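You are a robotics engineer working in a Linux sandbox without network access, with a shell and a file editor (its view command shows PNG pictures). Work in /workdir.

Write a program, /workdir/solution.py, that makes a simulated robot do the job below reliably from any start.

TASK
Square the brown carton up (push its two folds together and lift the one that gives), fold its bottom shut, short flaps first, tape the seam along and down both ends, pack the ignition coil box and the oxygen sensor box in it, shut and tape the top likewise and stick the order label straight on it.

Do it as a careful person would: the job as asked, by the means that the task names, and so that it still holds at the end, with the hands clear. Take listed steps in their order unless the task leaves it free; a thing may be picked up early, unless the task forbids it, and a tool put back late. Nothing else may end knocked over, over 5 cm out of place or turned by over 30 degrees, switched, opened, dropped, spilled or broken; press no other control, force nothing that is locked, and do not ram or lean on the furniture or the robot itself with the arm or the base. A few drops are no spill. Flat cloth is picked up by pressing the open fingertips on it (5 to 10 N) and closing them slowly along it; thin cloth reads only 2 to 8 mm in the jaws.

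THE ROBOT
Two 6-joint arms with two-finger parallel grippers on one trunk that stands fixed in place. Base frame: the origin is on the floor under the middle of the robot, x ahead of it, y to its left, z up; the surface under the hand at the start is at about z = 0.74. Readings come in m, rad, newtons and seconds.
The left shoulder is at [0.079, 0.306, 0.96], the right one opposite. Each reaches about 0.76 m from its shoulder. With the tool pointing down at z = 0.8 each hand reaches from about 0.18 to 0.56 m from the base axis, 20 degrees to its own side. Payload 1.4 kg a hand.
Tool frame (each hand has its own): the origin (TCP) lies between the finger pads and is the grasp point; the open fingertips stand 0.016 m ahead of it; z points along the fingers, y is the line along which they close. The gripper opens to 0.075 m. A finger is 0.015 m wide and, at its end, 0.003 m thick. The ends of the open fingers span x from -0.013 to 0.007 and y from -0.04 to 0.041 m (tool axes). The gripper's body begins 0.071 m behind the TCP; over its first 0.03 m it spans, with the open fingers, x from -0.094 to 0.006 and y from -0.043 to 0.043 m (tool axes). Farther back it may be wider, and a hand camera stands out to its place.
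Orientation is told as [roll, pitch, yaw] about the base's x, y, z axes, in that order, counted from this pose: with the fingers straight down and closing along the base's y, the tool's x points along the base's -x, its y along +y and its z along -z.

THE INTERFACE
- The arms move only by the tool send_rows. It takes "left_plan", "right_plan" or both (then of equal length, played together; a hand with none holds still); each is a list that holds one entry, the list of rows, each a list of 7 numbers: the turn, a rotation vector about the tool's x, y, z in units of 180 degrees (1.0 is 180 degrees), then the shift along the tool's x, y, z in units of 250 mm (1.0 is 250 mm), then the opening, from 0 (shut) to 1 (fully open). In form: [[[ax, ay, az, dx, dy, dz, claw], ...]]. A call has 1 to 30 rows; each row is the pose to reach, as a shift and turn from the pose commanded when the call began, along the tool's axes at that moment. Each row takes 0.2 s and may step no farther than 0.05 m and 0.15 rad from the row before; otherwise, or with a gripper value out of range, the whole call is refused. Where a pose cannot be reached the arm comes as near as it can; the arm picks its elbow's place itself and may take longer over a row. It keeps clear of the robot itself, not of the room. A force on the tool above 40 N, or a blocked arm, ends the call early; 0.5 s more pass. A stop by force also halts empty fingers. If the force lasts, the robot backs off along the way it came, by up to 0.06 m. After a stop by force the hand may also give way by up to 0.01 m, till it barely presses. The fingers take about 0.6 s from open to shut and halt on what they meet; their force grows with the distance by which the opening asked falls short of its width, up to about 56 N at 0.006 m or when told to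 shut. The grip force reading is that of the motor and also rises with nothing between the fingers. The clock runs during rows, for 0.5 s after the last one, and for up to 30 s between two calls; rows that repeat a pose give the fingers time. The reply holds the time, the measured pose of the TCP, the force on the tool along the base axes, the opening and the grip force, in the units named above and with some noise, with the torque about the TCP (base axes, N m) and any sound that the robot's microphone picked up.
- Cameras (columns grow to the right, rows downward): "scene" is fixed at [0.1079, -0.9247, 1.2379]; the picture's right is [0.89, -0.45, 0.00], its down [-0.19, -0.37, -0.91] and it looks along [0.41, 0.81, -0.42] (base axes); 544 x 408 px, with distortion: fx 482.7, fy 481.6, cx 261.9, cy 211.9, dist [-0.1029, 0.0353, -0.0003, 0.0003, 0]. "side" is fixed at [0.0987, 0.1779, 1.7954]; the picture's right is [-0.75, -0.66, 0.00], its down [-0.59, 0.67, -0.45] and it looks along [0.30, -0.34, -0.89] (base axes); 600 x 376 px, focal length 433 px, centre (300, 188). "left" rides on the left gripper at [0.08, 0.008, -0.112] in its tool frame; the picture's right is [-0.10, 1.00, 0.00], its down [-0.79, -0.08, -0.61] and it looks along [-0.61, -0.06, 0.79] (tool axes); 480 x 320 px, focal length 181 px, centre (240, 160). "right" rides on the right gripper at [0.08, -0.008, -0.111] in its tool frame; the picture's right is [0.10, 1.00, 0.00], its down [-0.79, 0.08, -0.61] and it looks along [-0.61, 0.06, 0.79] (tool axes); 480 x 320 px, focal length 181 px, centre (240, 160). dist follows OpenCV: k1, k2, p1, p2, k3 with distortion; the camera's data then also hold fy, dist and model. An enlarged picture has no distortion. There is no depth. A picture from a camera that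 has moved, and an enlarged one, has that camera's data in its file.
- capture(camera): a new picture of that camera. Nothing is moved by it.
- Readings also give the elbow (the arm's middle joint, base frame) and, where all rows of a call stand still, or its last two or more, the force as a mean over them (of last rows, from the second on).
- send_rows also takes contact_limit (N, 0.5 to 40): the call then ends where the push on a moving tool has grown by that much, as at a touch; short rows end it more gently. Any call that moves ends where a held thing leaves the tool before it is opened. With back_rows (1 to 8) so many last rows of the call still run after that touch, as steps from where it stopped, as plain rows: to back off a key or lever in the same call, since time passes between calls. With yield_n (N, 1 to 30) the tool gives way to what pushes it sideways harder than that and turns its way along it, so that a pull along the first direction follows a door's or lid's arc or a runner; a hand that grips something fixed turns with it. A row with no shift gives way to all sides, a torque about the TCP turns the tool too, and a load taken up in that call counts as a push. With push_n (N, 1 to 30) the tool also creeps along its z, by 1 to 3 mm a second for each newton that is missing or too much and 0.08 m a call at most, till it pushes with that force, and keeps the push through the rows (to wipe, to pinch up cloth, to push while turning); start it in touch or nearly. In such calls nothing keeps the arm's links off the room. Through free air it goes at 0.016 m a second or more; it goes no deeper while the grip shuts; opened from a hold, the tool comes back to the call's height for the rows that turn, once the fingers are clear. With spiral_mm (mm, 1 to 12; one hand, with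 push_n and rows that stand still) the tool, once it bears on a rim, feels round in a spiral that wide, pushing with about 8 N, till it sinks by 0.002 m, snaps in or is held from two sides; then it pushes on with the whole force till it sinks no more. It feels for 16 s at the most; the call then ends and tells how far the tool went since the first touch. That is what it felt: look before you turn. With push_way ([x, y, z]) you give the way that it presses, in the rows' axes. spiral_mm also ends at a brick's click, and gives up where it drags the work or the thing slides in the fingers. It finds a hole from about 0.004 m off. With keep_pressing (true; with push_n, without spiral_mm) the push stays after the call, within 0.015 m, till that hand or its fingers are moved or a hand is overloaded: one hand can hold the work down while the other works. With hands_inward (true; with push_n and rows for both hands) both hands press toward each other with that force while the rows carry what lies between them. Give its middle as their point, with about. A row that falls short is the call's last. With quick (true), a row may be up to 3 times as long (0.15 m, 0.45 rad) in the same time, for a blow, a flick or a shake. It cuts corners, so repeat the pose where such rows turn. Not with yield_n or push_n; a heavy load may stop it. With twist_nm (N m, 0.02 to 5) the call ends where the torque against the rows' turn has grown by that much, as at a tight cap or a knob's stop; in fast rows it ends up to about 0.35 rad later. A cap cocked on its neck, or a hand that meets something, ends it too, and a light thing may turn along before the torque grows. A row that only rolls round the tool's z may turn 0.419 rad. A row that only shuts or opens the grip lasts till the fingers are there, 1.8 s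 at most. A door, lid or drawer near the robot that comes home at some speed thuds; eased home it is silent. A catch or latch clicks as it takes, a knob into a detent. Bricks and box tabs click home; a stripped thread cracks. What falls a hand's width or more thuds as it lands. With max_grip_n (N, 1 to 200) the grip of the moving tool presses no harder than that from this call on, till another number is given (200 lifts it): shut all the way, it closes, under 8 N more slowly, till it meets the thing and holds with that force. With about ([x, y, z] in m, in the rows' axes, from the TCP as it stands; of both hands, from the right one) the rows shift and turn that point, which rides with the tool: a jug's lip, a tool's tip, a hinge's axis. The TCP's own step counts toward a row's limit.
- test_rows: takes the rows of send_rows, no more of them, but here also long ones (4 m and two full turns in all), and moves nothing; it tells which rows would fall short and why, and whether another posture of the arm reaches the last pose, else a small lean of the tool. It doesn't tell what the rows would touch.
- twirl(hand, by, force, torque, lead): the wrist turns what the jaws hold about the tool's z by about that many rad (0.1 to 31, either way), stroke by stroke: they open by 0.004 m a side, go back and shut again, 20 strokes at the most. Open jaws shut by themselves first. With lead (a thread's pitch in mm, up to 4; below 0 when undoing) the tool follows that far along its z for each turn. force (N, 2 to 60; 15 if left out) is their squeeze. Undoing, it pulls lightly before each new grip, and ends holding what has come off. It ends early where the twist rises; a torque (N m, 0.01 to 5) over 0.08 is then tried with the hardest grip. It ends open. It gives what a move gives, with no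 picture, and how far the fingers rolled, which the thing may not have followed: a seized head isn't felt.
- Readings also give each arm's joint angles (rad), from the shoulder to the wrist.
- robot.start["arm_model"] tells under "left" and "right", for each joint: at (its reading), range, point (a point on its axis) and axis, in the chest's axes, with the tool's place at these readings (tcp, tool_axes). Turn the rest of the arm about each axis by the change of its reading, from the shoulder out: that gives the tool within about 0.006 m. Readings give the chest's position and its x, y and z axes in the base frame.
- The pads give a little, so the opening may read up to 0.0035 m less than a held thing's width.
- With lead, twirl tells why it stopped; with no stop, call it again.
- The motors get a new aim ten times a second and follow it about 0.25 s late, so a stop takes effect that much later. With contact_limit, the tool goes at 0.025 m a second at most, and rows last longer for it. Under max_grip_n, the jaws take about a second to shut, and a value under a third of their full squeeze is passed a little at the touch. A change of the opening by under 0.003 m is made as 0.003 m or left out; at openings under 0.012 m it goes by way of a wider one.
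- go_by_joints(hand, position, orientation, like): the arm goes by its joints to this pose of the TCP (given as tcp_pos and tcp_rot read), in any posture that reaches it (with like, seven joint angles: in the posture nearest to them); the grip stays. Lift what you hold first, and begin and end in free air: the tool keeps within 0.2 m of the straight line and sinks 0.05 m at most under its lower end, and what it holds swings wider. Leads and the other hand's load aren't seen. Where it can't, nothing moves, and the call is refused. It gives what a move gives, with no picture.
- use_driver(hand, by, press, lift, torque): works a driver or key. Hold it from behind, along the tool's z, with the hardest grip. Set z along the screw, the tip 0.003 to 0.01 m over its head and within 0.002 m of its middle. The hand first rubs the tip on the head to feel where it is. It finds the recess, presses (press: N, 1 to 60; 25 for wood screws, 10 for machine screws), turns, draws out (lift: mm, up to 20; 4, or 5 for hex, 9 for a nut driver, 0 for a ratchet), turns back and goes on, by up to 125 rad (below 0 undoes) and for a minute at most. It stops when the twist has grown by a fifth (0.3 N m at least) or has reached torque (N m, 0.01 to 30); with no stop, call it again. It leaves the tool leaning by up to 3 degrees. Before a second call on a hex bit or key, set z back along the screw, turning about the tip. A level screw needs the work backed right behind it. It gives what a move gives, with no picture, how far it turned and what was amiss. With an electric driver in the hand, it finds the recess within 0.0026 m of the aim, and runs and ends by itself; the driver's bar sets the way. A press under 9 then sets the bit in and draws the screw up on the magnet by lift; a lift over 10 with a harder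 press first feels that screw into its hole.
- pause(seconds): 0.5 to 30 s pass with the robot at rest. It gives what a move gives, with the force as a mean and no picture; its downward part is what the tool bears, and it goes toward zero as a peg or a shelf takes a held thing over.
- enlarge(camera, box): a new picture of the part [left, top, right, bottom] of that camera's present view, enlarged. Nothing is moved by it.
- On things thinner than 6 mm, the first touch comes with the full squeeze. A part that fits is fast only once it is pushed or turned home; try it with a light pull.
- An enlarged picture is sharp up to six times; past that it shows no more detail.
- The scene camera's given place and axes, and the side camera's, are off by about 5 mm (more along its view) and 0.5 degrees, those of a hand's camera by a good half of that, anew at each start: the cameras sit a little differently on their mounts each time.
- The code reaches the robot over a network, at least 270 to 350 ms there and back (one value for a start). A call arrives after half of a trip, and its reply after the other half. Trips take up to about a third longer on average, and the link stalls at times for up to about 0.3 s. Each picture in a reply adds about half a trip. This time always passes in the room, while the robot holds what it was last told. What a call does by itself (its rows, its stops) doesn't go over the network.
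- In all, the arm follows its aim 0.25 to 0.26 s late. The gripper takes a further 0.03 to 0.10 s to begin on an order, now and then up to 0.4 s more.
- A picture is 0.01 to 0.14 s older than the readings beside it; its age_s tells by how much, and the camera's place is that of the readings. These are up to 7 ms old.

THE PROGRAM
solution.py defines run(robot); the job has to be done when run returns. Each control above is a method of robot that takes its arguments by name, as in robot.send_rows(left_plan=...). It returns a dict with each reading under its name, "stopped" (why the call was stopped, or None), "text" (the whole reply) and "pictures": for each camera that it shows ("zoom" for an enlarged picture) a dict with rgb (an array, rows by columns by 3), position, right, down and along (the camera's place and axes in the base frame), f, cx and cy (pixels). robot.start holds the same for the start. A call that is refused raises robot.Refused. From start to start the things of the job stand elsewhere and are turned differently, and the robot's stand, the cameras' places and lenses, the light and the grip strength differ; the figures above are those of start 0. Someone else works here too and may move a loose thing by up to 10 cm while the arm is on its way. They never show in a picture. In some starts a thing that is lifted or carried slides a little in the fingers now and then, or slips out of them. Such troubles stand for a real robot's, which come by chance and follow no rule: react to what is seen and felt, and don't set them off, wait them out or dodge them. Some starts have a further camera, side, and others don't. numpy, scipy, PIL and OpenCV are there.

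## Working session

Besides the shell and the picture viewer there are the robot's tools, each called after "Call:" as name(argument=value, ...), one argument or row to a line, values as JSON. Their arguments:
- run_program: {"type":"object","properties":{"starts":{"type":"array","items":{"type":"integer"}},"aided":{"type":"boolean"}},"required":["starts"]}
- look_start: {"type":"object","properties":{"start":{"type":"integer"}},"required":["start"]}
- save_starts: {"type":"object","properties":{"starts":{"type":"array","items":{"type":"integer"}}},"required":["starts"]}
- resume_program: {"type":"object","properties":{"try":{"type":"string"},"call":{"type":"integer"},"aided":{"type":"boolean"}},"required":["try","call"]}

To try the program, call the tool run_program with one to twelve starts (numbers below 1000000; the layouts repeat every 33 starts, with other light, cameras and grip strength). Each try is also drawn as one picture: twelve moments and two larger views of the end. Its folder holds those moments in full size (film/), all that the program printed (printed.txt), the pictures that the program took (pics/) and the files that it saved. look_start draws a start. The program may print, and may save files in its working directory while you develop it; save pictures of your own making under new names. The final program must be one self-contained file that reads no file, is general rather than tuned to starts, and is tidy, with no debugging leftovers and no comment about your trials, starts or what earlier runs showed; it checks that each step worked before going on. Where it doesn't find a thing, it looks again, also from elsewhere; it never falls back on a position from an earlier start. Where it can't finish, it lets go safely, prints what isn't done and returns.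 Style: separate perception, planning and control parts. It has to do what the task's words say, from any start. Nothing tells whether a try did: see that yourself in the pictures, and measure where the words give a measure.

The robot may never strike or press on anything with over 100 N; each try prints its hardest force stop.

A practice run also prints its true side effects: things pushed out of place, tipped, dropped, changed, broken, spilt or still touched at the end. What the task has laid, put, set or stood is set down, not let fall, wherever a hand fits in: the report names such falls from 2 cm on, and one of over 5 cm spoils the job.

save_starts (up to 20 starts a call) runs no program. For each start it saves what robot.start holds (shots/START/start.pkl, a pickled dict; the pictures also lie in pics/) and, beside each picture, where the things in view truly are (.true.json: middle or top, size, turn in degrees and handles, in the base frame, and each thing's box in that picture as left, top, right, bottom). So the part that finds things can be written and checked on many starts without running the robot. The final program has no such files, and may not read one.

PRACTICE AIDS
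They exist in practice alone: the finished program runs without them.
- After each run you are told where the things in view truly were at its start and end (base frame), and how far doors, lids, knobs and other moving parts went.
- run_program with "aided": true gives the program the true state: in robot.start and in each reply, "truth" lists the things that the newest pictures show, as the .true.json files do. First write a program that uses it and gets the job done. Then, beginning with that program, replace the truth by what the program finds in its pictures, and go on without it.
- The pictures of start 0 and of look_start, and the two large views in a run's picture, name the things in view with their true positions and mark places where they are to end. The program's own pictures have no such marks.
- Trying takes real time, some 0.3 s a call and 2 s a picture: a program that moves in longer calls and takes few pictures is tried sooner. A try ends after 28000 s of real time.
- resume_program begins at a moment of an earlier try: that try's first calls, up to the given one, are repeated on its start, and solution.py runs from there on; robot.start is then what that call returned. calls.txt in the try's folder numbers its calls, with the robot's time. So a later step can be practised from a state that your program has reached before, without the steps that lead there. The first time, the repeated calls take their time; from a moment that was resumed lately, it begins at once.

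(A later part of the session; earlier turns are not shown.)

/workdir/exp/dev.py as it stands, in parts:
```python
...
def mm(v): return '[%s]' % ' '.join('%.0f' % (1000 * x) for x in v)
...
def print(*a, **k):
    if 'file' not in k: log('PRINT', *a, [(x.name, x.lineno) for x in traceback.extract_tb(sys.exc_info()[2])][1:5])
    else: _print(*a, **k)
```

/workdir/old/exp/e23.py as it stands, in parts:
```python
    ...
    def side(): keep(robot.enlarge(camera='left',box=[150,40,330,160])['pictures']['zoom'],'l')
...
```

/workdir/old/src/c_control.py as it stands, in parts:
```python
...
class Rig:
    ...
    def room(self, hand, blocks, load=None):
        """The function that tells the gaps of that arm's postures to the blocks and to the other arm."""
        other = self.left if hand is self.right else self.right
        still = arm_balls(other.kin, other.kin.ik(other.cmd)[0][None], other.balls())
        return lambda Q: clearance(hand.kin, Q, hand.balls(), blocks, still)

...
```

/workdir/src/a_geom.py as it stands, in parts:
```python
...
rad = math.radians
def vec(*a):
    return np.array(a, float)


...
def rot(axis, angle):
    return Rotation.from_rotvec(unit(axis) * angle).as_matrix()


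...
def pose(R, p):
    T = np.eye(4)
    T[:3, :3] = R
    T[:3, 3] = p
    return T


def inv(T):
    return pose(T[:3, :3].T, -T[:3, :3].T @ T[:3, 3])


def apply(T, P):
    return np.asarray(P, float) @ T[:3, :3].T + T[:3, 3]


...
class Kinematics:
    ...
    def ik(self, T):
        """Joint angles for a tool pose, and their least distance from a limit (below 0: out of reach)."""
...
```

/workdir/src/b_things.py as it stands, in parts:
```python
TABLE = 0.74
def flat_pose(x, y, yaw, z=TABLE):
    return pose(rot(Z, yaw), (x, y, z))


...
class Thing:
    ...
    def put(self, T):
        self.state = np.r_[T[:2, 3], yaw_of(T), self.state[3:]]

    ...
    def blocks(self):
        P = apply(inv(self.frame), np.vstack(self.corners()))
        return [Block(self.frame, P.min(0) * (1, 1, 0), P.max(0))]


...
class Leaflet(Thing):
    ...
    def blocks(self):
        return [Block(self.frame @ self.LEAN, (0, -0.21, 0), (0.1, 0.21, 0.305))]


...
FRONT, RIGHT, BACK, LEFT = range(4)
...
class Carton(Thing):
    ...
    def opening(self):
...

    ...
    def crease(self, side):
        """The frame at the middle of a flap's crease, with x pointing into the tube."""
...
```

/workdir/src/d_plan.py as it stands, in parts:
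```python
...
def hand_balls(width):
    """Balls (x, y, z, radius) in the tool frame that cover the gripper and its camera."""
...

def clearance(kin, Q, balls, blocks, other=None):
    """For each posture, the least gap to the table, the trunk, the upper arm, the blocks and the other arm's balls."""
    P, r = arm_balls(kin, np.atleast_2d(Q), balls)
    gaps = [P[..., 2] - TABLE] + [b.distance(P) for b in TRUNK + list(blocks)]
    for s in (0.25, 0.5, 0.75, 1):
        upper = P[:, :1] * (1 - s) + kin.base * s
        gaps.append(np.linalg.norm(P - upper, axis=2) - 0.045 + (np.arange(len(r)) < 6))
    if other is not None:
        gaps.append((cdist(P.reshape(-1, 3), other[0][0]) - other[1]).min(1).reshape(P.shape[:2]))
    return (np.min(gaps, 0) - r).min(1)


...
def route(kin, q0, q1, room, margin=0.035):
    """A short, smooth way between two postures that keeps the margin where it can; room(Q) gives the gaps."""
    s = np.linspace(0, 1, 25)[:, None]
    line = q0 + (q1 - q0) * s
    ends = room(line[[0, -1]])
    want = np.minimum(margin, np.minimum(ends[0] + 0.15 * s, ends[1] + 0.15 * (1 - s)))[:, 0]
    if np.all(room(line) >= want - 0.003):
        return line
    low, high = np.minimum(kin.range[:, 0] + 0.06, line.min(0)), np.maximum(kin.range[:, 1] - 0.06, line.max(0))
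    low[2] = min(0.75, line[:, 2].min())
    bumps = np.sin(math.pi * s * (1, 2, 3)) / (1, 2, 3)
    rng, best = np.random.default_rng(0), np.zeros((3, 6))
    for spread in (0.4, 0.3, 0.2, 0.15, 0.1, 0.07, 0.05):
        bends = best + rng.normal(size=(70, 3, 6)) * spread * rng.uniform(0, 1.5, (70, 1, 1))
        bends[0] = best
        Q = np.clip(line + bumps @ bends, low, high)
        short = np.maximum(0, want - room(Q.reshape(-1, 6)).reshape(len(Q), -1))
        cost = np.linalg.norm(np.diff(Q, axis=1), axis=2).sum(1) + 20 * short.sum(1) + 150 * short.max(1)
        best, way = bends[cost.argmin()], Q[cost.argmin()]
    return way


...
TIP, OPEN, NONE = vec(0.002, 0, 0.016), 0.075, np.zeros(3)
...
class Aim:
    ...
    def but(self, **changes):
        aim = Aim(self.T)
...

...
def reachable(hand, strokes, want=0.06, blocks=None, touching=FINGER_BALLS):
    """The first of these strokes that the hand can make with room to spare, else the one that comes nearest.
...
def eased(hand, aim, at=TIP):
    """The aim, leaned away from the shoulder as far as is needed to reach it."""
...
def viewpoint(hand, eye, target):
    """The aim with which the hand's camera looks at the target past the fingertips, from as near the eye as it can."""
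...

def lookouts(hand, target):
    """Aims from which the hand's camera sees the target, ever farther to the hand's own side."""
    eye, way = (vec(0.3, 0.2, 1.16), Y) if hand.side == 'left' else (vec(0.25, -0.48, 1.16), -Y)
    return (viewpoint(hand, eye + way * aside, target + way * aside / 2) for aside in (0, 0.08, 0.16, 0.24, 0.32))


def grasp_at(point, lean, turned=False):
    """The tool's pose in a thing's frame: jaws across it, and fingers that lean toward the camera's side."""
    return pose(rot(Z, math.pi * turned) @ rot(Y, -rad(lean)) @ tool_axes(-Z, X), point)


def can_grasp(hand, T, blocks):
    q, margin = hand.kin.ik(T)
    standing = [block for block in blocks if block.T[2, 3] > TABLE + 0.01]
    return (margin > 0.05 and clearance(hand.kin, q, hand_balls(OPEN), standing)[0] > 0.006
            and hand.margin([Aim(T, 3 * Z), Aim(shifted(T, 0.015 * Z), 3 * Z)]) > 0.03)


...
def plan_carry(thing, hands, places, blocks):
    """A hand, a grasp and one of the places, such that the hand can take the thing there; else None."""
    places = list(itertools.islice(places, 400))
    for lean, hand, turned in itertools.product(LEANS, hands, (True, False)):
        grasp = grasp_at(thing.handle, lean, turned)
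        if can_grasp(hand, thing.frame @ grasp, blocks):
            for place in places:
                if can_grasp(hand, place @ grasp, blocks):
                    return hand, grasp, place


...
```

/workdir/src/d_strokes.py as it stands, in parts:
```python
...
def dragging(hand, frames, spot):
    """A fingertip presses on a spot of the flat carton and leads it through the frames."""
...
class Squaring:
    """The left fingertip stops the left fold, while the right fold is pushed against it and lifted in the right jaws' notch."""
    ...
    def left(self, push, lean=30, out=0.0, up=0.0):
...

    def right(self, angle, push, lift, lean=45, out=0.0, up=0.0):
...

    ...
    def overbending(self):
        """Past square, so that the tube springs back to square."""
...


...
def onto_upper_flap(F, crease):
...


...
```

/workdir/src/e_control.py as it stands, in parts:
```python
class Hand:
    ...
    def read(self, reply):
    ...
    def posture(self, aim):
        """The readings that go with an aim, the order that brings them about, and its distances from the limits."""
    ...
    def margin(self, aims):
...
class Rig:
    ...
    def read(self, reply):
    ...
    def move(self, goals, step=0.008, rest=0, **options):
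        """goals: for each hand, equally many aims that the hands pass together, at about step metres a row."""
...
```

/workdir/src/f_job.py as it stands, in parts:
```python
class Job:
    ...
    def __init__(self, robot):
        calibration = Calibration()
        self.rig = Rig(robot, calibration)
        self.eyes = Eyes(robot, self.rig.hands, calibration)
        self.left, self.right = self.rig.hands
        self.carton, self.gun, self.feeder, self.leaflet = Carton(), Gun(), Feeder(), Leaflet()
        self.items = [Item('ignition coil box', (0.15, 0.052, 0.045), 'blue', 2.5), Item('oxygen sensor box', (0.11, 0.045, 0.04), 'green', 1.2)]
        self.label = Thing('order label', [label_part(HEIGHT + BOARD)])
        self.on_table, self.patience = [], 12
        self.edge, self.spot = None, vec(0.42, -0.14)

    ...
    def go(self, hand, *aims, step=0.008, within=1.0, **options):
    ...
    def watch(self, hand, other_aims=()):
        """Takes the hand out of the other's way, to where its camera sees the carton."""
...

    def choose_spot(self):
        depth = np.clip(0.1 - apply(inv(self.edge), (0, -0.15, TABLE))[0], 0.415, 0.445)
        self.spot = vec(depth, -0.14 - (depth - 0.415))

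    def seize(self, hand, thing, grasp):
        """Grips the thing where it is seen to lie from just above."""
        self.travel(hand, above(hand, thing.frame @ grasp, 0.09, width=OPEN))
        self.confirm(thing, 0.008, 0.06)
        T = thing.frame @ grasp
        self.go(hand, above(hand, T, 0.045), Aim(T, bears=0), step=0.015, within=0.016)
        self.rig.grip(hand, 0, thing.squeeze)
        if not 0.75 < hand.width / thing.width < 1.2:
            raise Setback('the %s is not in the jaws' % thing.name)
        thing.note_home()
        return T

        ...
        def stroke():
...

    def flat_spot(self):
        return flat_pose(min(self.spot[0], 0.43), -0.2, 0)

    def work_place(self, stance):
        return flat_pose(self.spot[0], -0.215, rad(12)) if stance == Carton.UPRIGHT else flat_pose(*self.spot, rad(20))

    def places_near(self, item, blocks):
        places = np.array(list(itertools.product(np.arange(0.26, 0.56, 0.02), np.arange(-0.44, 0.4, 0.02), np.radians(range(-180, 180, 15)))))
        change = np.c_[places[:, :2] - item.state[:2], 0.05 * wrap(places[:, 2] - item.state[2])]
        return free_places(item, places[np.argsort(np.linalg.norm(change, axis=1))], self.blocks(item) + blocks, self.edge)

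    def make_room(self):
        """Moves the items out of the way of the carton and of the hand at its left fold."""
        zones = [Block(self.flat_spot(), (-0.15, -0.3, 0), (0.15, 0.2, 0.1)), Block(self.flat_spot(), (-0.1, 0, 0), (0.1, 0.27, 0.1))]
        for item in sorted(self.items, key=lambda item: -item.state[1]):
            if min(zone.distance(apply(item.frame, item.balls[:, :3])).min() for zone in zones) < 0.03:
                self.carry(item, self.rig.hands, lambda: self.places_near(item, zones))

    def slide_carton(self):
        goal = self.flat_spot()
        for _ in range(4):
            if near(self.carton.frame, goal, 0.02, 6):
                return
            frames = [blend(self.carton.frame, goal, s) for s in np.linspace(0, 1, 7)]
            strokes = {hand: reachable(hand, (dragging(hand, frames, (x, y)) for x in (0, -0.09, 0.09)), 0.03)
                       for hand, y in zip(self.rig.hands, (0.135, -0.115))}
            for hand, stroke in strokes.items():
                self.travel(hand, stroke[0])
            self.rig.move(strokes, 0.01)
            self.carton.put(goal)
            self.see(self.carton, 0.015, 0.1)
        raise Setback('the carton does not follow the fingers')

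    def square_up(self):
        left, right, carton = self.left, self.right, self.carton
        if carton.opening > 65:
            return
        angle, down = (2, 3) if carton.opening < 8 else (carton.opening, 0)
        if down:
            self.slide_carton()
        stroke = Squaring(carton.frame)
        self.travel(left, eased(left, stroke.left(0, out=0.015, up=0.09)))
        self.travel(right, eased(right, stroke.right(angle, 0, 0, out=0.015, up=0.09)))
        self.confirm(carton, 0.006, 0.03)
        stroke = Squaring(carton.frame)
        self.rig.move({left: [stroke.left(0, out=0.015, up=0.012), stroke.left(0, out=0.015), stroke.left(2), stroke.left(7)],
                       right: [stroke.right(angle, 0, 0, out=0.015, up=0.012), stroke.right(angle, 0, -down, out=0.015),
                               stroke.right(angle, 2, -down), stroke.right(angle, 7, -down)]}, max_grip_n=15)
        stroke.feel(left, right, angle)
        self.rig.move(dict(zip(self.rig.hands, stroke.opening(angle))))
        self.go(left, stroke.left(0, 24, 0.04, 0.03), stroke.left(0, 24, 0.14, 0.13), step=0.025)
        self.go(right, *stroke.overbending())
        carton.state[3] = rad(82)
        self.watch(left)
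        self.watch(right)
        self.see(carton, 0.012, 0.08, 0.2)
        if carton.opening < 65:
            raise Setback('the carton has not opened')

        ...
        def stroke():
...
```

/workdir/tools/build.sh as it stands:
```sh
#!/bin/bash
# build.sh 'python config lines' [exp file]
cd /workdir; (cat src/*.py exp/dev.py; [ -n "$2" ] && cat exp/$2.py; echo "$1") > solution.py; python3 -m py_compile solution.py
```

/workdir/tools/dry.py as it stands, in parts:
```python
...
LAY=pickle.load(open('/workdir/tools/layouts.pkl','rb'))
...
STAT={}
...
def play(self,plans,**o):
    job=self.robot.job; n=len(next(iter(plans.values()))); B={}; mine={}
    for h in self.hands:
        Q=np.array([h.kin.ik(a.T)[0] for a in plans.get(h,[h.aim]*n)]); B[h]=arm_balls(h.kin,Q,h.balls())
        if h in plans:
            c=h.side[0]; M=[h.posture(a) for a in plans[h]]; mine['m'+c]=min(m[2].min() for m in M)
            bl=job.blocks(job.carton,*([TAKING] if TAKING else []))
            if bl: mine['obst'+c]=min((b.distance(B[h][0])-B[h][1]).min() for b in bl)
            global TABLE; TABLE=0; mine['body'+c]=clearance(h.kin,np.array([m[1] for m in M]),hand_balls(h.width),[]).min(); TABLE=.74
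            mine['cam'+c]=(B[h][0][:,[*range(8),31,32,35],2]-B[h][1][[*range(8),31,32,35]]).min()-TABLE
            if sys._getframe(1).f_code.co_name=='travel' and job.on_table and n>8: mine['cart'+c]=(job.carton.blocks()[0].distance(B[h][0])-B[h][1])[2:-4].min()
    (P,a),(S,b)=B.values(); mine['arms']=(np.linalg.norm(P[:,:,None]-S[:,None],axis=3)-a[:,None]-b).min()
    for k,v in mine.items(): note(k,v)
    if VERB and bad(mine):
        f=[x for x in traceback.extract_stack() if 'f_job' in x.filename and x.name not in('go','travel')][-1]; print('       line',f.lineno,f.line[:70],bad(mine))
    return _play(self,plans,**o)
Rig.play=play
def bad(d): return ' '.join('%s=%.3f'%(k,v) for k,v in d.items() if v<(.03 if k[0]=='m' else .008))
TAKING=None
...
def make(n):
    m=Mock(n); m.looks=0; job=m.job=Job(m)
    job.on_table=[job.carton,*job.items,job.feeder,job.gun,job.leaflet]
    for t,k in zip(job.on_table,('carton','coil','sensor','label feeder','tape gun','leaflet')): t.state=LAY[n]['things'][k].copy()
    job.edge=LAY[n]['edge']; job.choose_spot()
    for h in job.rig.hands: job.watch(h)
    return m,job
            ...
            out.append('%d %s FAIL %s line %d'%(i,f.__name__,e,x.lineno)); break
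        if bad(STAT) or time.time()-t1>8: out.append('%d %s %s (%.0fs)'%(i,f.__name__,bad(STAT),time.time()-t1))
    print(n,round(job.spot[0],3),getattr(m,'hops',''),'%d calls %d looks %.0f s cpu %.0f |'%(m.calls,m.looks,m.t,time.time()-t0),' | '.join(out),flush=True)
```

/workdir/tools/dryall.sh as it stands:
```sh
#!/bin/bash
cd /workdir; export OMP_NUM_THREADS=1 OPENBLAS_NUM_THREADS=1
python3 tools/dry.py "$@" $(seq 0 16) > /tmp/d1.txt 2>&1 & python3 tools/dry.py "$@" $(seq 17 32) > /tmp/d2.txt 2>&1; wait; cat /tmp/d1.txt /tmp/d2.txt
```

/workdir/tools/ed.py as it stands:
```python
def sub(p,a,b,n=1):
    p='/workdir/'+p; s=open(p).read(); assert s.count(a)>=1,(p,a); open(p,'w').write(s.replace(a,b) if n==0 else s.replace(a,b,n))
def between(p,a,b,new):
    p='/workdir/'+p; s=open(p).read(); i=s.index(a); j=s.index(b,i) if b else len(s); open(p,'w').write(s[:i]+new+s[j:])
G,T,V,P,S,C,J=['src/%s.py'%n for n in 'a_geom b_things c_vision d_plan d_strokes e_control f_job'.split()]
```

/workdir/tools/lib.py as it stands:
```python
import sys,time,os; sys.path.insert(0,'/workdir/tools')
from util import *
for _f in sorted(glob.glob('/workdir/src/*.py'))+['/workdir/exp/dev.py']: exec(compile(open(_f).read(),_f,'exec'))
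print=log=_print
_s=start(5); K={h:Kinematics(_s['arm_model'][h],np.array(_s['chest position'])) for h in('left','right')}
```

```bash
cd /workdir; cat > /tmp/e.py <<'E'
exec(open('/workdir/tools/ed.py').read())
between(P,'def lookouts','def grasp_at','''def lookouts(hand, target):
    """An aim from which the hand's camera sees the target, and the same swung ever farther to the hand's own side."""
    eye, way = (vec(0.3, 0.22, 1.16), Z) if hand.side == 'left' else (vec(0.25, -0.48, 1.16), -Z)
    aim, shoulder = viewpoint(hand, eye, target), hand.kin.base
    return [aim.but(T=pose(R, shoulder - R @ shoulder) @ aim.T) for R in (rot(way, turn) for turn in np.arange(0, 1.1, 0.15))]


''')
sub(P,"s = np.linspace(0, 1, 25)[:, None]","s = (0.5 + 0.5 * np.sin(np.linspace(-1.2, 1.2, 31)) / math.sin(1.2))[:, None]")
sub(P,"def can_grasp(hand, T, blocks):","def can_grasp(hand, T, blocks, room=0.006):")
sub(P,"standing)[0] > 0.006","standing)[0] > room")
sub(P,"if can_grasp(hand, place @ grasp, blocks):","if can_grasp(hand, place @ grasp, blocks, 0.015):")
sub(P,"clearance(hand.kin, q, hand_balls(OPEN), standing)[0] > room","clearance(hand.kin, q, hand_balls(OPEN), standing, floor=TABLE + 0.006 - room)[0] > room")
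sub(P,"def clearance(kin, Q, balls, blocks, other=None):","def clearance(kin, Q, balls, blocks, other=None, floor=TABLE):")
sub(P,"[P[..., 2] - TABLE]","[P[..., 2] - floor]")
sub('tools/dry.py',"global TABLE; TABLE=0; mine['body'+c]=clearance(h.kin,np.array([m[1] for m in M]),hand_balls(h.width),[]).min(); TABLE=.74","mine['body'+c]=clearance(h.kin,np.array([m[1] for m in M]),hand_balls(h.width),[],floor=0).min()")
sub('tools/dry.py',"if v<(.03 if k[0]=='m' else .008)","if v<(.03 if k[0]=='m' else .03 if k=='arms' else .008)")
E
python3 /tmp/e.py; grep -h -B1 -m1 'other arm' runs/062_start{3,4,7,29}/log.txt | sed 's/ C\[.*//' | cut -c1-230; timeout 570 tools/dryall.sh | sed 's/ calls.*cpu [0-9]*//; s/ ([0-9]s)//g'
```

```text
    . 127 c55 grip_board:1650 |r [337 -125 905] e[-1 -1 1] F[0 -0 1] w2.7
   TEXT send_rows ['right hand out of reach, approached as far as the arm can: row 13 (row 13: the arm would meet the other arm; short by 0.004 m and 0.035 rad)']
--
    . 127 c55 grip_board:1650 |r [338 -123 908] e[-2 -2 4] F[-0 1 1] w2.7
   TEXT send_rows ['right hand out of reach, approached as far as the arm can: row 14 (row 14: the arm would meet the other arm; short by 0.01 m and 0.087 rad)']
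--
    . 567 c219 watch:1438 |l [359 251 1027] e[-1 -3 1] F[1 -1 -0] w74.2
   TEXT send_rows ['right hand out of reach, approached as far as the arm can: row 23 (row 23: the arm would meet the other arm; short by 0.03 m and 0.105 rad)']
--
    . 65 c35 take:1518 |r [609 -13 791] e[2 -1 0] F[-0 1 -3] w44.2 lw=2
   TEXT send_rows ['right hand out of reach, approached as far as the arm can: row 17 (row 17: the arm would meet the other arm; short by 0.029 m and 0.052 rad)']
0 0.415  271 | 8 fold_long arms=0.024 | 10 tape arms=0.009 | 17 fold_long arms=0.024 | 19 tape arms=0.009 | 20 lay_label obstl=-0.001
1 0.415  DRAG-oxyg 279 | 8 fold_long arms=0.024 | 10 tape arms=0.009 | 17 fold_long arms=0.024 | 19 tape arms=0.009 | 20 lay_label obstl=0.002
2 0.421  HOOK-tape 273 | 3 slide_carton caml=-0.004 | 8 fold_long arms=0.024 | 10 tape arms=0.009 | 13 pack ml=0.024 | 17 fold_long arms=0.024 | 19 tape arms=0.009 | 20 lay_label obstl=0.002
3 0.415  264 | 8 fold_long arms=0.024 | 10 tape arms=0.009 | 14 pack ml=0.016 | 17 fold_long arms=0.024 | 19 tape arms=0.009 | 20 lay_label obstl=0.003
4 0.415  265 | 8 fold_long arms=0.024 | 10 tape arms=0.009 | 14 pack obstl=0.008 | 17 fold_long arms=0.024 | 19 tape arms=0.009 | 20 lay_label obstl=0.002
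5 0.415  275 | 8 fold_long arms=0.024 | 10 tape arms=0.009 | 17 fold_long arms=0.024 | 19 tape arms=0.009 | 20 lay_label obstl=0.002
6 0.415  264 | 8 fold_long arms=0.024 | 10 tape arms=0.009 | 17 fold_long arms=0.024 | 19 tape arms=0.009 | 20 lay_label obstl=0.002
7 0.415  286 | 3 slide_carton caml=0.007 bodyr=0.004 | 4 square_up obstl=-0.000 | 8 fold_long arms=0.024 | 10 tape arms=0.009 | 17 fold_long arms=0.024 | 19 tape arms=0.009 | 20 lay_label obstl=0.002
8 0.415  280 | 8 fold_long arms=0.024 | 10 tape arms=0.009 | 17 fold_long arms=0.024 | 19 tape arms=0.009 | 20 lay_label obstl=0.002
9 0.415  278 | 8 fold_long arms=0.024 | 10 tape arms=0.009 | 17 fold_long arms=0.024 | 19 tape arms=0.009 | 20 lay_label obstl=0.000
10 0.415  272 | 8 fold_long arms=0.024 | 10 tape arms=0.009 | 13 pack ml=0.021 | 17 fold_long arms=0.024 | 19 tape arms=0.009 | 20 lay_label obstl=0.003
11 0.415  261 | 8 fold_long arms=0.024 | 10 tape arms=0.009 | 17 fold_long arms=0.024 | 19 tape arms=0.009 | 20 lay_label obstl=0.003
12 0.415  271 | 8 fold_long arms=0.024 | 10 tape arms=0.009 | 17 fold_long arms=0.024 | 19 tape arms=0.009 | 20 lay_label obstl=0.002
13 0.415  270 | 2 make_room obstl=0.006 | 8 fold_long arms=0.024 | 10 tape arms=0.009 | 17 fold_long arms=0.024 | 19 tape arms=0.009 | 20 lay_label obstl=0.003
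14 0.415  264 | 8 fold_long arms=0.024 | 10 tape arms=0.009 | 17 fold_long arms=0.024 | 19 tape arms=0.009 | 20 lay_label obstl=0.002
15 0.415  269 | 8 fold_long arms=0.024 | 10 tape arms=0.009 | 17 fold_long arms=0.024 | 19 tape arms=0.009 | 20 lay_label obstl=0.002
16 0.415  270 | 8 fold_long arms=0.024 | 10 tape arms=0.009 | 17 fold_long arms=0.024 | 19 tape arms=0.009 | 20 lay_label obstl=0.002
17 0.428  267 | 8 fold_long arms=0.024 | 10 tape arms=0.009 | 13 pack arms=0.029 | 17 fold_long arms=0.024 | 19 tape arms=0.009 | 20 lay_label obstl=0.002
18 0.415  272 | 8 fold_long arms=0.024 | 10 tape arms=0.009 | 17 fold_long arms=0.024 | 19 tape arms=0.009 | 20 lay_label obstl=0.003
19 0.415  263 | 8 fold_long arms=0.024 | 10 tape arms=0.009 | 13 pack ml=0.025 | 17 fold_long arms=0.024 | 19 tape arms=0.009 | 20 lay_label obstl=0.003
20 0.415  272 | 8 fold_long arms=0.024 | 10 tape arms=0.009 | 17 fold_long arms=0.024 | 19 tape arms=0.009 | 20 lay_label obstl=-0.001
21 0.415  278 | 8 fold_long arms=0.024 | 10 tape arms=0.009 | 13 pack ml=0.025 | 17 fold_long arms=0.024 | 19 tape arms=0.009 | 20 lay_label obstl=0.002
22 0.415  262 | 8 fold_long arms=0.024 | 10 tape arms=0.009 | 17 fold_long arms=0.024 | 19 tape arms=0.009 | 20 lay_label obstl=0.002
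23 0.44  267 | 8 fold_long arms=0.024 | 10 tape arms=0.009 | 17 fold_long arms=0.024 | 19 tape arms=0.009 | 20 lay_label obstl=0.002
24 0.415  HOOK-oxyg DRAG-oxyg 290 | 2 make_room obstr=0.007 obstl=-0.002 | 3 slide_carton arms=-0.008 | 8 fold_long arms=0.024 | 10 tape arms=0.009 | 13 pack ml=0.022 | 17 fold_long arms=0.024 | 19 tape arms=0.009 | 20 lay_label obstl=0.002
25 0.415  271 | 4 square_up obstl=-0.010 | 8 fold_long arms=0.024 | 10 tape arms=0.009 | 13 pack obstr=0.006 ml=0.008 | 17 fold_long arms=0.024 | 19 tape arms=0.009 | 20 lay_label obstl=0.002
26 0.415  DRAG-oxyg 276 | 8 fold_long arms=0.024 | 10 tape arms=0.009 | 17 fold_long arms=0.024 | 19 tape arms=0.009 | 20 lay_label obstl=0.002
27 0.415  277 | 8 fold_long arms=0.024 | 10 tape arms=0.009 | 13 pack ml=0.022 | 17 fold_long arms=0.024 | 19 tape arms=0.009 | 20 lay_label obstl=0.003
28 0.445  257 | 8 fold_long arms=0.024 | 10 tape arms=0.009 | 13 pack arms=0.029 ml=0.023 | 17 fold_long arms=0.024 | 19 tape arms=0.009 | 20 lay_label obstl=0.002
29 0.415  HOOK-oxyg 285 | 2 make_room obstr=-0.017 arms=-0.009 | 4 square_up obstl=-0.016 | 8 fold_long arms=0.024 | 10 tape arms=0.009 | 13 pack obstl=-0.011 | 14 pack ml=0.013 | 17 fold_long arms=0.024 | 19 tape arms=0.009 | 20 lay_label obstl=0.003
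30 0.415  DRAG-igni 267 | 8 fold_long arms=0.024 | 10 tape arms=0.009 | 17 fold_long arms=0.024 | 19 tape arms=0.009 | 20 lay_label obstl=0.003
31 0.415  280 | 8 fold_long arms=0.024 | 10 tape arms=0.009 | 13 pack ml=0.016 | 17 fold_long arms=0.024 | 19 tape arms=0.009 | 20 lay_label obstl=0.003
32 0.415  261 | 8 fold_long arms=0.024 | 10 tape arms=0.009 | 17 fold_long arms=0.024 | 19 tape arms=0.009 | 20 lay_label obstl=0.002
```

```bash
cd /workdir; cat > /tmp/e.py <<'E'
exec(open('/workdir/tools/ed.py').read())
sub(J,"np.arange(0.26, 0.56, 0.02)","np.arange(0.26, 0.65, 0.02)")
between(J,'    def flat_spot','    def work_place','')
sub(J,'self.flat_spot()','self.flat_spot',0)
sub(J,'self.edge, self.spot = None, vec(0.42, -0.14)','self.edge, self.flat_spot, self.spot = None, None, vec(0.42, -0.14)')
sub(J,'''    def choose_spot(self):
''','''    def choose_spot(self):
        """Where the carton is worked on: well on the table, and with room for the left hand beside the feeder."""
''')
sub(J,'''        self.spot = vec(depth, -0.14 - (depth - 0.415))
''','''        self.spot = vec(depth, -0.14 - (depth - 0.415))
        for y in (-0.2, -0.21, -0.22, -0.23, -0.24):
            self.flat_spot = flat_pose(min(depth, 0.43), y, 0)
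            q = self.left.kin.ik(Squaring(self.flat_spot).left(0, out=0.015).T)[0]
            if clearance(self.left.kin, q, hand_balls(0), self.feeder.blocks(), floor=0)[0] > 0.015:
                break
''')
sub(J,'''        self.go(left, stroke.left(0, 24, 0.04, 0.03), stroke.left(0, 24, 0.14, 0.13), step=0.025)
        self.go(right, *stroke.overbending())
        carton.state[3] = rad(82)
        self.watch(left)
''','''        self.go(left, stroke.left(0, 24, 0.025, 0.03), stroke.left(0, 24, 0.05, 0.09), stroke.left(0, 24, 0.14, 0.14), step=0.025)
        carton.state[3] = rad(82)
        self.watch(left)
        self.go(right, *stroke.overbending())
''')
sub('tools/dry.py',".03 if k=='arms' else .008",".008")
sub('tools/dry.py',"if bad(STAT) or time.time()-t1>8:","if f.__name__=='lay_label' and STAT['obstl']>-.002: del STAT['obstl']\n        if bad(STAT) or time.time()-t1>8:")
sub('tools/dry.py',"v<(.03 if k[0]=='m'","v<(.012 if k[0]=='m'")
E
python3 /tmp/e.py; export OMP_NUM_THREADS=1; (python3 tools/dry.py -v -to 14 29 2 > /tmp/d1.txt 2>&1 & python3 tools/dry.py -v -to 14 24 25 7 > /tmp/d2.txt 2>&1; wait; cat /tmp/d1.txt /tmp/d2.txt)
```

```text
       line 272 self.rig.move(dict(zip(self.rig.hands, stroke.opening(angle)))) mr=-0.068
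29 0.415  178 calls 39 looks 619 s cpu 24 | 4 square_up mr=-0.068 (0s)
       line 251 self.rig.move(strokes, 0.01) caml=-0.004
2 0.421  HOOK-tape 176 calls 39 looks 624 s cpu 22 | 3 slide_carton caml=-0.004 (1s)
       line 199 self.go(hand, *stroke(), step=0.01) obstl=-0.002
       line 148 self.go(hand, above(hand, T, 0.045), Aim(T, bears=0), step=0.015, with obstr=0.007
       line 149 self.rig.grip(hand, 0, thing.squeeze) obstr=0.007
       line 250 self.travel(hand, stroke[0]) arms=-0.008
       line 251 self.rig.move(strokes, 0.01) arms=-0.008
24 0.415  HOOK-oxyg DRAG-oxyg 192 calls 43 looks 656 s cpu 24 | 2 make_room obstr=0.007 obstl=-0.002 (3s) | 3 slide_carton arms=-0.008 (1s)
       line 268 self.rig.move({left: [stroke.left(0, out=0.015, up=0.012), stroke.left obstl=-0.003
       line 272 self.rig.move(dict(zip(self.rig.hands, stroke.opening(angle)))) obstl=0.007 mr=-0.069
       line 166 self.travel(hand, above(hand, T, 0.03)) ml=0.012
       line 148 self.go(hand, above(hand, T, 0.045), Aim(T, bears=0), step=0.015, with obstr=0.006
       line 149 self.rig.grip(hand, 0, thing.squeeze) obstr=0.006
25 0.415  170 calls 37 looks 593 s cpu 21 | 4 square_up obstl=-0.003 mr=-0.069 (0s) | 14 pack obstr=0.006 ml=0.012 (4s)
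       line 251 self.rig.move(strokes, 0.01) caml=0.007 bodyr=0.004
       line 272 self.rig.move(dict(zip(self.rig.hands, stroke.opening(angle)))) mr=-0.018
7 0.415  183 calls 39 looks 636 s cpu 23 | 3 slide_carton caml=0.007 bodyr=0.004 (1s) | 4 square_up mr=-0.018 (0s)
```

```bash
cd /workdir; cat > /tmp/a.py <<'E'
import sys; sys.argv=['x']
exec(open('/workdir/tools/dry.py').read())
m,job=make(25); r,l=job.right,job.left
for x in (.385,.4,.415,.43):
  for y in (-.2,-.22,-.24):
    s=Squaring(flat_pose(x,y,0)); A=s.opening(2)[1]+s.overbending(); M=np.array([r.posture(a)[2] for a in A]); i,j=np.unravel_index(M.argmin(),M.shape)
    c=job.carton; c.put(flat_pose(x,y,0)); c.state[3]=rad(85); U=onto_upper_flap(c.frame,apply(inv(c.frame),c.crease(BACK)[:3,3]))
    cl=[]
    for n in (7,25,29):
        job.feeder.state=LAY[n]['things']['label feeder']; cl.append(clearance(l.kin,l.kin.ik(s.left(0,out=.015).T)[0],hand_balls(0),job.feeder.blocks(),floor=0)[0])
    print(x,y,'R %.3f row %d joint %d'%(M.min(),i,j),'eased %.3f'%r.margin([eased(r,a) for a in A]),'flap %.3f body %.3f'%(r.margin(U),clearance(r.kin,[r.kin.ik(a.T)[0] for a in U],hand_balls(OPEN),[]).min()),'L %.3f'%l.margin(s.opening(2)[0]),mm(cl))
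E
python3 /tmp/a.py
```

```text
0.385 -0.2 R 0.182 row 1 joint 3 eased 0.182 flap 0.248 body 0.005 L 0.925 [22 18 -12]
0.385 -0.22 R 0.095 row 1 joint 3 eased 0.095 flap 0.164 body 0.005 L 0.949 [35 26 8]
0.385 -0.24 R 0.005 row 1 joint 3 eased 0.073 flap 0.081 body 0.005 L 0.972 [48 27 28]
0.4 -0.2 R 0.155 row 1 joint 3 eased 0.155 flap 0.246 body 0.012 L 0.914 [14 3 -14]
0.4 -0.22 R 0.065 row 1 joint 3 eased 0.089 flap 0.165 body 0.012 L 0.937 [23 11 6]
0.4 -0.24 R -0.028 row 1 joint 3 eased 0.085 flap 0.085 body 0.012 L 0.853 [38 12 25]
0.415 -0.2 R 0.122 row 1 joint 3 eased 0.122 flap 0.255 body 0.023 L 0.904 [-0 -10 -16]
0.415 -0.22 R 0.029 row 1 joint 3 eased 0.075 flap 0.176 body 0.023 L 0.842 [13 -2 3]
0.415 -0.24 R -0.069 row 1 joint 3 eased 0.076 flap 0.100 body 0.023 L 0.732 [32 -3 23]
0.43 -0.2 R 0.084 row 1 joint 3 eased 0.084 flap 0.271 body 0.036 L 0.817 [-11 -14 -17]
0.43 -0.22 R -0.014 row 1 joint 3 eased 0.086 flap 0.196 body 0.036 L 0.717 [9 -11 1]
0.43 -0.24 R -0.122 row 1 joint 3 eased 0.091 flap 0.123 body 0.036 L 0.610 [29 -14 21]
```

```bash
cd /workdir; cat > /tmp/e.py <<'E'
exec(open('/workdir/tools/ed.py').read())
between(J,'        depth = np.clip(0.1','    def seize','''        def room(place):
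            q = self.left.kin.ik(Squaring(place).left(0, out=0.015).T)[0]
            return min(0.01, clearance(self.left.kin, q, hand_balls(0), self.feeder.blocks(), floor=0)[0])
        depth = np.clip(0.1 - apply(inv(self.edge), (0, -0.15, TABLE))[0], 0.415, 0.445)
        self.spot = vec(depth, -0.14 - (depth - 0.415))
        self.flat_spot = max((flat_pose(min(depth, 0.43) - back, y, 0) for back in (0, 0.015) for y in (-0.2, -0.21, -0.22, -0.23)), key=room)

''')
sub(J,'''            strokes = {hand: reachable(hand, (dragging(hand, frames, (x, y)) for x in (0, -0.09, 0.09)), 0.03)
''','''            own_side = np.clip(0.18 * self.carton.state[2], -0.09, 0.09)
            strokes = {hand: reachable(hand, (dragging(hand, frames, (x, y)) for x in (own_side * np.sign(y), 0, -0.09, 0.09)), 0.03)
''')
sub(J,"self.rig.move(dict(zip(self.rig.hands, stroke.opening(angle))))","self.rig.move({hand: [eased(hand, aim) for aim in aims] for hand, aims in zip(self.rig.hands, stroke.opening(angle))})")
sub(J,'''stroke.right(angle, 0, -down, out=0.015),
                               stroke.right(angle, 2, -down),''','''stroke.right(angle, 0, -down / 2, out=0.015),
                               stroke.right(angle, 2, -down / 2),''')
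E
python3 /tmp/e.py; export OMP_NUM_THREADS=1; timeout 500 tools/dryall.sh -to 5 | sed 's/ calls.*cpu [0-9]*//; s/ ([0-9]s)//g' | grep -v '| $'
```

```text
8 0.415  51 | 2 make_room obstl=-0.001
13 0.415  41 | 2 make_room obstl=0.006
24 0.415  HOOK-oxyg DRAG-oxyg 61 | 2 make_room obstr=0.007 obstl=-0.002
```

```bash
cd /workdir; tools/build.sh 'RETRY=True; cv2.setNumThreads(1); LIMIT=3300'; sed -i 's/self.patience = \[\], 12/self.patience = [], 4/' solution.py; rm -rf runs/062_start*/pics
```

```text
(no output)
```

Call:
run_program(
  starts=[1,3,4,7,8,17,24,25,26,28,29,30],
  aided=true,
)

```text
start 1: the program ran to its end; ended at 1462 s after 575 calls; force stops 0; side effects: none; picture: runs/063_start1/film.png
truly, at the start (base frame, m): brown carton middle [0.512, -0.194, 0.742], turned -119.0 degrees; ignition coil box middle [0.449, 0.082, 0.762], turned -153.0 degrees; brown carton inside top [0.472, -0.173, 0.818], turned -119.0 degrees; oxygen sensor box middle [0.689, -0.012, 0.76], turned -177.0 degrees; order label middle [0.682, 0.136, 0.815], turned -83.0 degrees; brown carton back bottom flap middle [0.362, -0.283, 0.751], turned to 0.0 degrees (shut 90.0, open 0.0); brown carton front bottom flap middle [0.434, -0.152, 0.742], turned to 0.0 degrees (shut 90.0, open 0.0); brown carton left bottom flap middle [0.452, -0.127, 0.748], turned to 0.0 degrees (shut 90.0, open 0.0); brown carton back wall middle [0.439, -0.326, 0.751], turned to 178.0 degrees (shut 90.0, open 0.0); brown carton left wall middle [0.526, -0.168, 0.748], turned to 2.0 degrees (shut 90.0, open 0.0); brown carton back top flap middle [0.517, -0.368, 0.751], turned to 0.0 degrees (shut 90.0, open 0.0); brown carton front top flap middle [0.589, -0.237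, 0.742], turned to 0.0 degrees (shut 90.0, open 0.0); brown carton left top flap middle [0.6, -0.209, 0.748], turned to 0.0 degrees (shut 90.0, open 0.0)
truly, at the end (base frame, m): brown carton middle [0.48, -0.053, 0.792], turned -43.0 degrees; order label middle [0.682, 0.136, 0.815], turned -83.0 degrees; brown carton left top flap middle [0.379, -0.063, 0.839], turned to 90.0 degrees (shut 90.0, open 0.0); brown carton front top flap middle [0.454, -0.081, 0.843], turned to 90.3 degrees (shut 90.0, open 0.0); brown carton back top flap middle [0.403, -0.139, 0.843], turned to 90.3 degrees (shut 90.0, open 0.0); brown carton left wall middle [0.351, -0.037, 0.792], turned to 89.1 degrees (shut 90.0, open 0.0); brown carton right top flap middle [0.478, -0.157, 0.839], turned to 90.0 degrees (shut 90.0, open 0.0); brown carton back wall middle [0.377, -0.167, 0.792], turned to 90.9 degrees (shut 90.0, open 0.0); brown carton right wall middle [0.506, -0.183, 0.792], turned to 89.1 degrees (shut 90.0, open 0.0); red tape gun middle [0.474, -0.624, 0.769], turned 23.0 degrees
truly, parts that move: brown carton back bottom flap turns from 90 (shut) to 0 (open) degrees: 0 at the start, -11.6 to 90.3 on the way, 90 at the end; brown carton front bottom flap turns from 90 (shut) to 0 (open) degrees: 0 at the start, -0.1 to 90.3 on the way, 90 at the end; brown carton left bottom flap turns from 90 (shut) to 0 (open) degrees: 0 at the start, 0 to 131.8 on the way, 89.7 at the end; brown carton back wall turns from 90 (shut) to 0 (open) degrees: 178 at the start, 45 to 178 on the way, 90.9 at the end; brown carton left wall turns from 90 (shut) to 0 (open) degrees: 2 at the start, 2 to 135 on the way, 89.1 at the end; brown carton back top flap turns from 90 (shut)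 to 0 (open) degrees: 0 at the start, -0.1 to 90.3 on the way, 90.3 at the end; brown carton front top flap turns from 90 (shut) to 0 (open) degrees: 0 at the start, -10.9 to 90.3 on the way, 90.3 at the end; brown carton left top flap turns from 90 (shut) to 0 (open) degrees: 0 at the start, 0 to 126.7 on the way, 90 at the end

start 3: the program ran to its end; ended at 1422 s after 567 calls; force stops 0; side effects: none; picture: runs/063_start3/film.png
truly, at the start (base frame, m): ignition coil box middle [0.389, 0.324, 0.762], turned 121.0 degrees; brown carton inside top [0.468, 0.01, 0.818], turned -96.0 degrees; oxygen sensor box middle [0.353, 0.149, 0.76], turned 93.0 degrees; order label middle [0.514, 0.231, 0.815], turned -89.0 degrees; brown carton back bottom flap middle [0.409, -0.135, 0.751], turned to 0.0 degrees (shut 90.0, open 0.0); brown carton front bottom flap middle [0.424, 0.014, 0.742], turned to 0.0 degrees (shut 90.0, open 0.0); brown carton right bottom flap middle [0.41, -0.165, 0.744], turned to -0.0 degrees (shut 90.0, open 0.0); brown carton left bottom flap middle [0.431, 0.044, 0.748], turned to 0.0 degrees (shut 90.0, open 0.0); label feeder middle [0.547, 0.232, 0.777], turned -89.0 degrees; brown carton back wall middle [0.498, -0.144, 0.751], turned to 178.0 degrees (shut 90.0, open 0.0); brown carton right wall middle [0.495, -0.174, 0.744], turned to 2.0 degrees (shut 90.0, open 0.0); brown carton left wall middle [0.515, 0.035, 0.748], turned to 2.0 degrees (shut 90.0, open 0.0); brown carton back top flap middle [0.586, -0.153, 0.751], turned to 0.0 degrees (shut 90.0, open 0.0); brown carton right top flap middle [0.579, -0.182, 0.744], turned to -0.0 degrees (shut 90.0, open 0.0); brown carton front top flap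 middle [0.601, -0.003, 0.742], turned to 0.0 degrees (shut 90.0, open 0.0); brown carton left top flap middle [0.6, 0.027, 0.748], turned to 0.0 degrees (shut 90.0, open 0.0)
truly, at the end (base frame, m): brown carton middle [0.465, -0.054, 0.792], turned -40.0 degrees; order label middle [0.375, -0.112, 0.845], turned -16.0 degrees; red tape gun middle [0.481, -0.61, 0.769], turned 25.0 degrees; brown carton left top flap middle [0.364, -0.07, 0.839], turned to 89.9 degrees (shut 90.0, open 0.0); label feeder middle [0.547, 0.232, 0.777], turned -89.0 degrees; brown carton left wall middle [0.334, -0.046, 0.792], turned to 89.5 degrees (shut 90.0, open 0.0); brown carton front top flap middle [0.441, -0.083, 0.843], turned to 90.2 degrees (shut 90.0, open 0.0); brown carton back top flap middle [0.392, -0.144, 0.843], turned to 90.2 degrees (shut 90.0, open 0.0); brown carton right top flap middle [0.469, -0.157, 0.839], turned to 89.9 degrees (shut 90.0, open 0.0); brown carton back wall middle [0.368, -0.173, 0.792], turned to 90.5 degrees (shut 90.0, open 0.0); brown carton back bottom flap middle [0.392, -0.144, 0.742], turned to 90.0 degrees (shut 90.0, open 0.0); brown carton right wall middle [0.499, -0.182, 0.792], turned to 89.5 degrees (shut 90.0, open 0.0)
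truly, parts that move: brown carton back bottom flap turns from 90 (shut) to 0 (open) degrees: 0 at the start, -11 to 90.3 on the way, 90 at the end; brown carton front bottom flap turns from 90 (shut) to 0 (open) degrees: 0 at the start, 0 to 90.3 on the way, 90 at the end; brown carton right bottom flap turns from 90 (shut) to 0 (open) degrees: -0 at the start, -0 to 130.3 on the way, 89.7 at the end; brown carton left bottom flap turns from 90 (shut) to 0 (open) degrees: 0 at the start, 0 to 130.9 on the way, 89.7 at the end; brown carton back wall turns from 90 (shut) to 0 (open) degrees: 178 at the start, 45 to 178 on the way, 90.5 at the end; brown carton right wall turns from 90 (shut) to 0 (open) degrees: 2 at the start, 2 to 135 on the way, 89.5 at the end; brown carton left wall turns from 90 (shut) to 0 (open) degrees: 2 at the start, 2 to 135 on the way, 89.5 at the end; brown carton back top flap turns from 90 (shut) to 0 (open) degrees: 0 at the start, -1.5 to 90.3 on the way, 90.2 at the end

start 4: the program ran to its end; ended at 1161 s after 423 calls; force stops 0; side effects: none; picture: runs/063_start4/film.png
truly, at the start (base frame, m): brown carton middle [0.407, 0.028, 0.742], turned -101.0 degrees; ignition coil box middle [0.364, 0.204, 0.762], turned -164.0 degrees; brown carton inside top [0.363, 0.036, 0.818], turned -101.0 degrees; oxygen sensor box middle [0.566, 0.155, 0.76], turned 10.0 degrees; order label middle [0.607, 0.27, 0.815], turned -64.0 degrees; brown carton back bottom flap middle [0.291, -0.102, 0.751], turned to 0.0 degrees (shut 90.0, open 0.0); brown carton right bottom flap middle [0.289, -0.132, 0.744], turned to -0.0 degrees (shut 90.0, open 0.0); brown carton back wall middle [0.378, -0.119, 0.751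], turned to 178.0 degrees (shut 90.0, open 0.0); brown carton front bottom flap middle [0.32, 0.045, 0.742], turned to 0.0 degrees (shut 90.0, open 0.0); brown carton right wall middle [0.372, -0.149, 0.744], turned to 2.0 degrees (shut 90.0, open 0.0); brown carton left bottom flap middle [0.33, 0.074, 0.748], turned to 0.0 degrees (shut 90.0, open 0.0); brown carton left wall middle [0.413, 0.057, 0.748], turned to 2.0 degrees (shut 90.0, open 0.0); brown carton back top flap middle [0.465, -0.136, 0.751], turned to 0.0 degrees (shut 90.0, open 0.0); brown carton right top flap middle [0.456, -0.165, 0.744], turned to -0.0 degrees (shut 90.0, open 0.0); label feeder middle [0.637, 0.284, 0.777], turned -64.0 degrees; brown carton left top flap middle [0.496, 0.041, 0.748], turned to 0.0 degrees (shut 90.0, open 0.0)
truly, at the end (base frame, m): brown carton middle [0.465, -0.05, 0.792], turned -45.0 degrees; order label middle [0.385, -0.134, 0.845], turned -135.0 degrees; brown carton back top flap middle [0.386, -0.133, 0.843], turned to 90.2 degrees (shut 90.0, open 0.0); brown carton right top flap middle [0.46, -0.154, 0.839], turned to 89.9 degrees (shut 90.0, open 0.0); brown carton back wall middle [0.359, -0.16, 0.792], turned to 91.1 degrees (shut 90.0, open 0.0); brown carton left top flap middle [0.364, -0.056, 0.839], turned to 89.9 degrees (shut 90.0, open 0.0); brown carton front top flap middle [0.438, -0.077, 0.843], turned to 90.2 degrees (shut 90.0, open 0.0); brown carton left wall middle [0.336, -0.029, 0.792], turned to 88.9 degrees (shut 90.0, open 0.0); brown carton right wall middle [0.488, -0.18, 0.792], turned to 88.9 degrees (shut 90.0, open 0.0); red tape gun middle [0.534, -0.378, 0.769], turned 14.0 degrees
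truly, parts that move: brown carton back bottom flap turns from 90 (shut) to 0 (open) degrees: 0 at the start, -11.5 to 90.3 on the way, 90 at the end; brown carton right bottom flap turns from 90 (shut) to 0 (open) degrees: -0 at the start, -0 to 136.3 on the way, 89.7 at the end; brown carton back wall turns from 90 (shut) to 0 (open) degrees: 178 at the start, 45 to 178 on the way, 91.1 at the end; brown carton front bottom flap turns from 90 (shut) to 0 (open) degrees: 0 at the start, -0.3 to 90.3 on the way, 90 at the end; brown carton right wall turns from 90 (shut) to 0 (open) degrees: 2 at the start, 2 to 135 on the way, 88.9 at the end; brown carton left bottom flap turns from 90 (shut) to 0 (open) degrees: 0 at the start, 0 to 136.2 on the way, 89.7 at the end; brown carton left wall turns from 90 (shut) to 0 (open) degrees: 2 at the start, 2 to 135 on the way, 88.9 at the end; brown carton back top flap turns from 90 (shut) to 0 (open) degrees: 0 at the start, -0.1 to 90.3 on the way, 90.2 at the end

start 7: the program ran to its end; ended at 1105 s after 464 calls; force stops 0; side effects: none; picture: runs/063_start7/film.png
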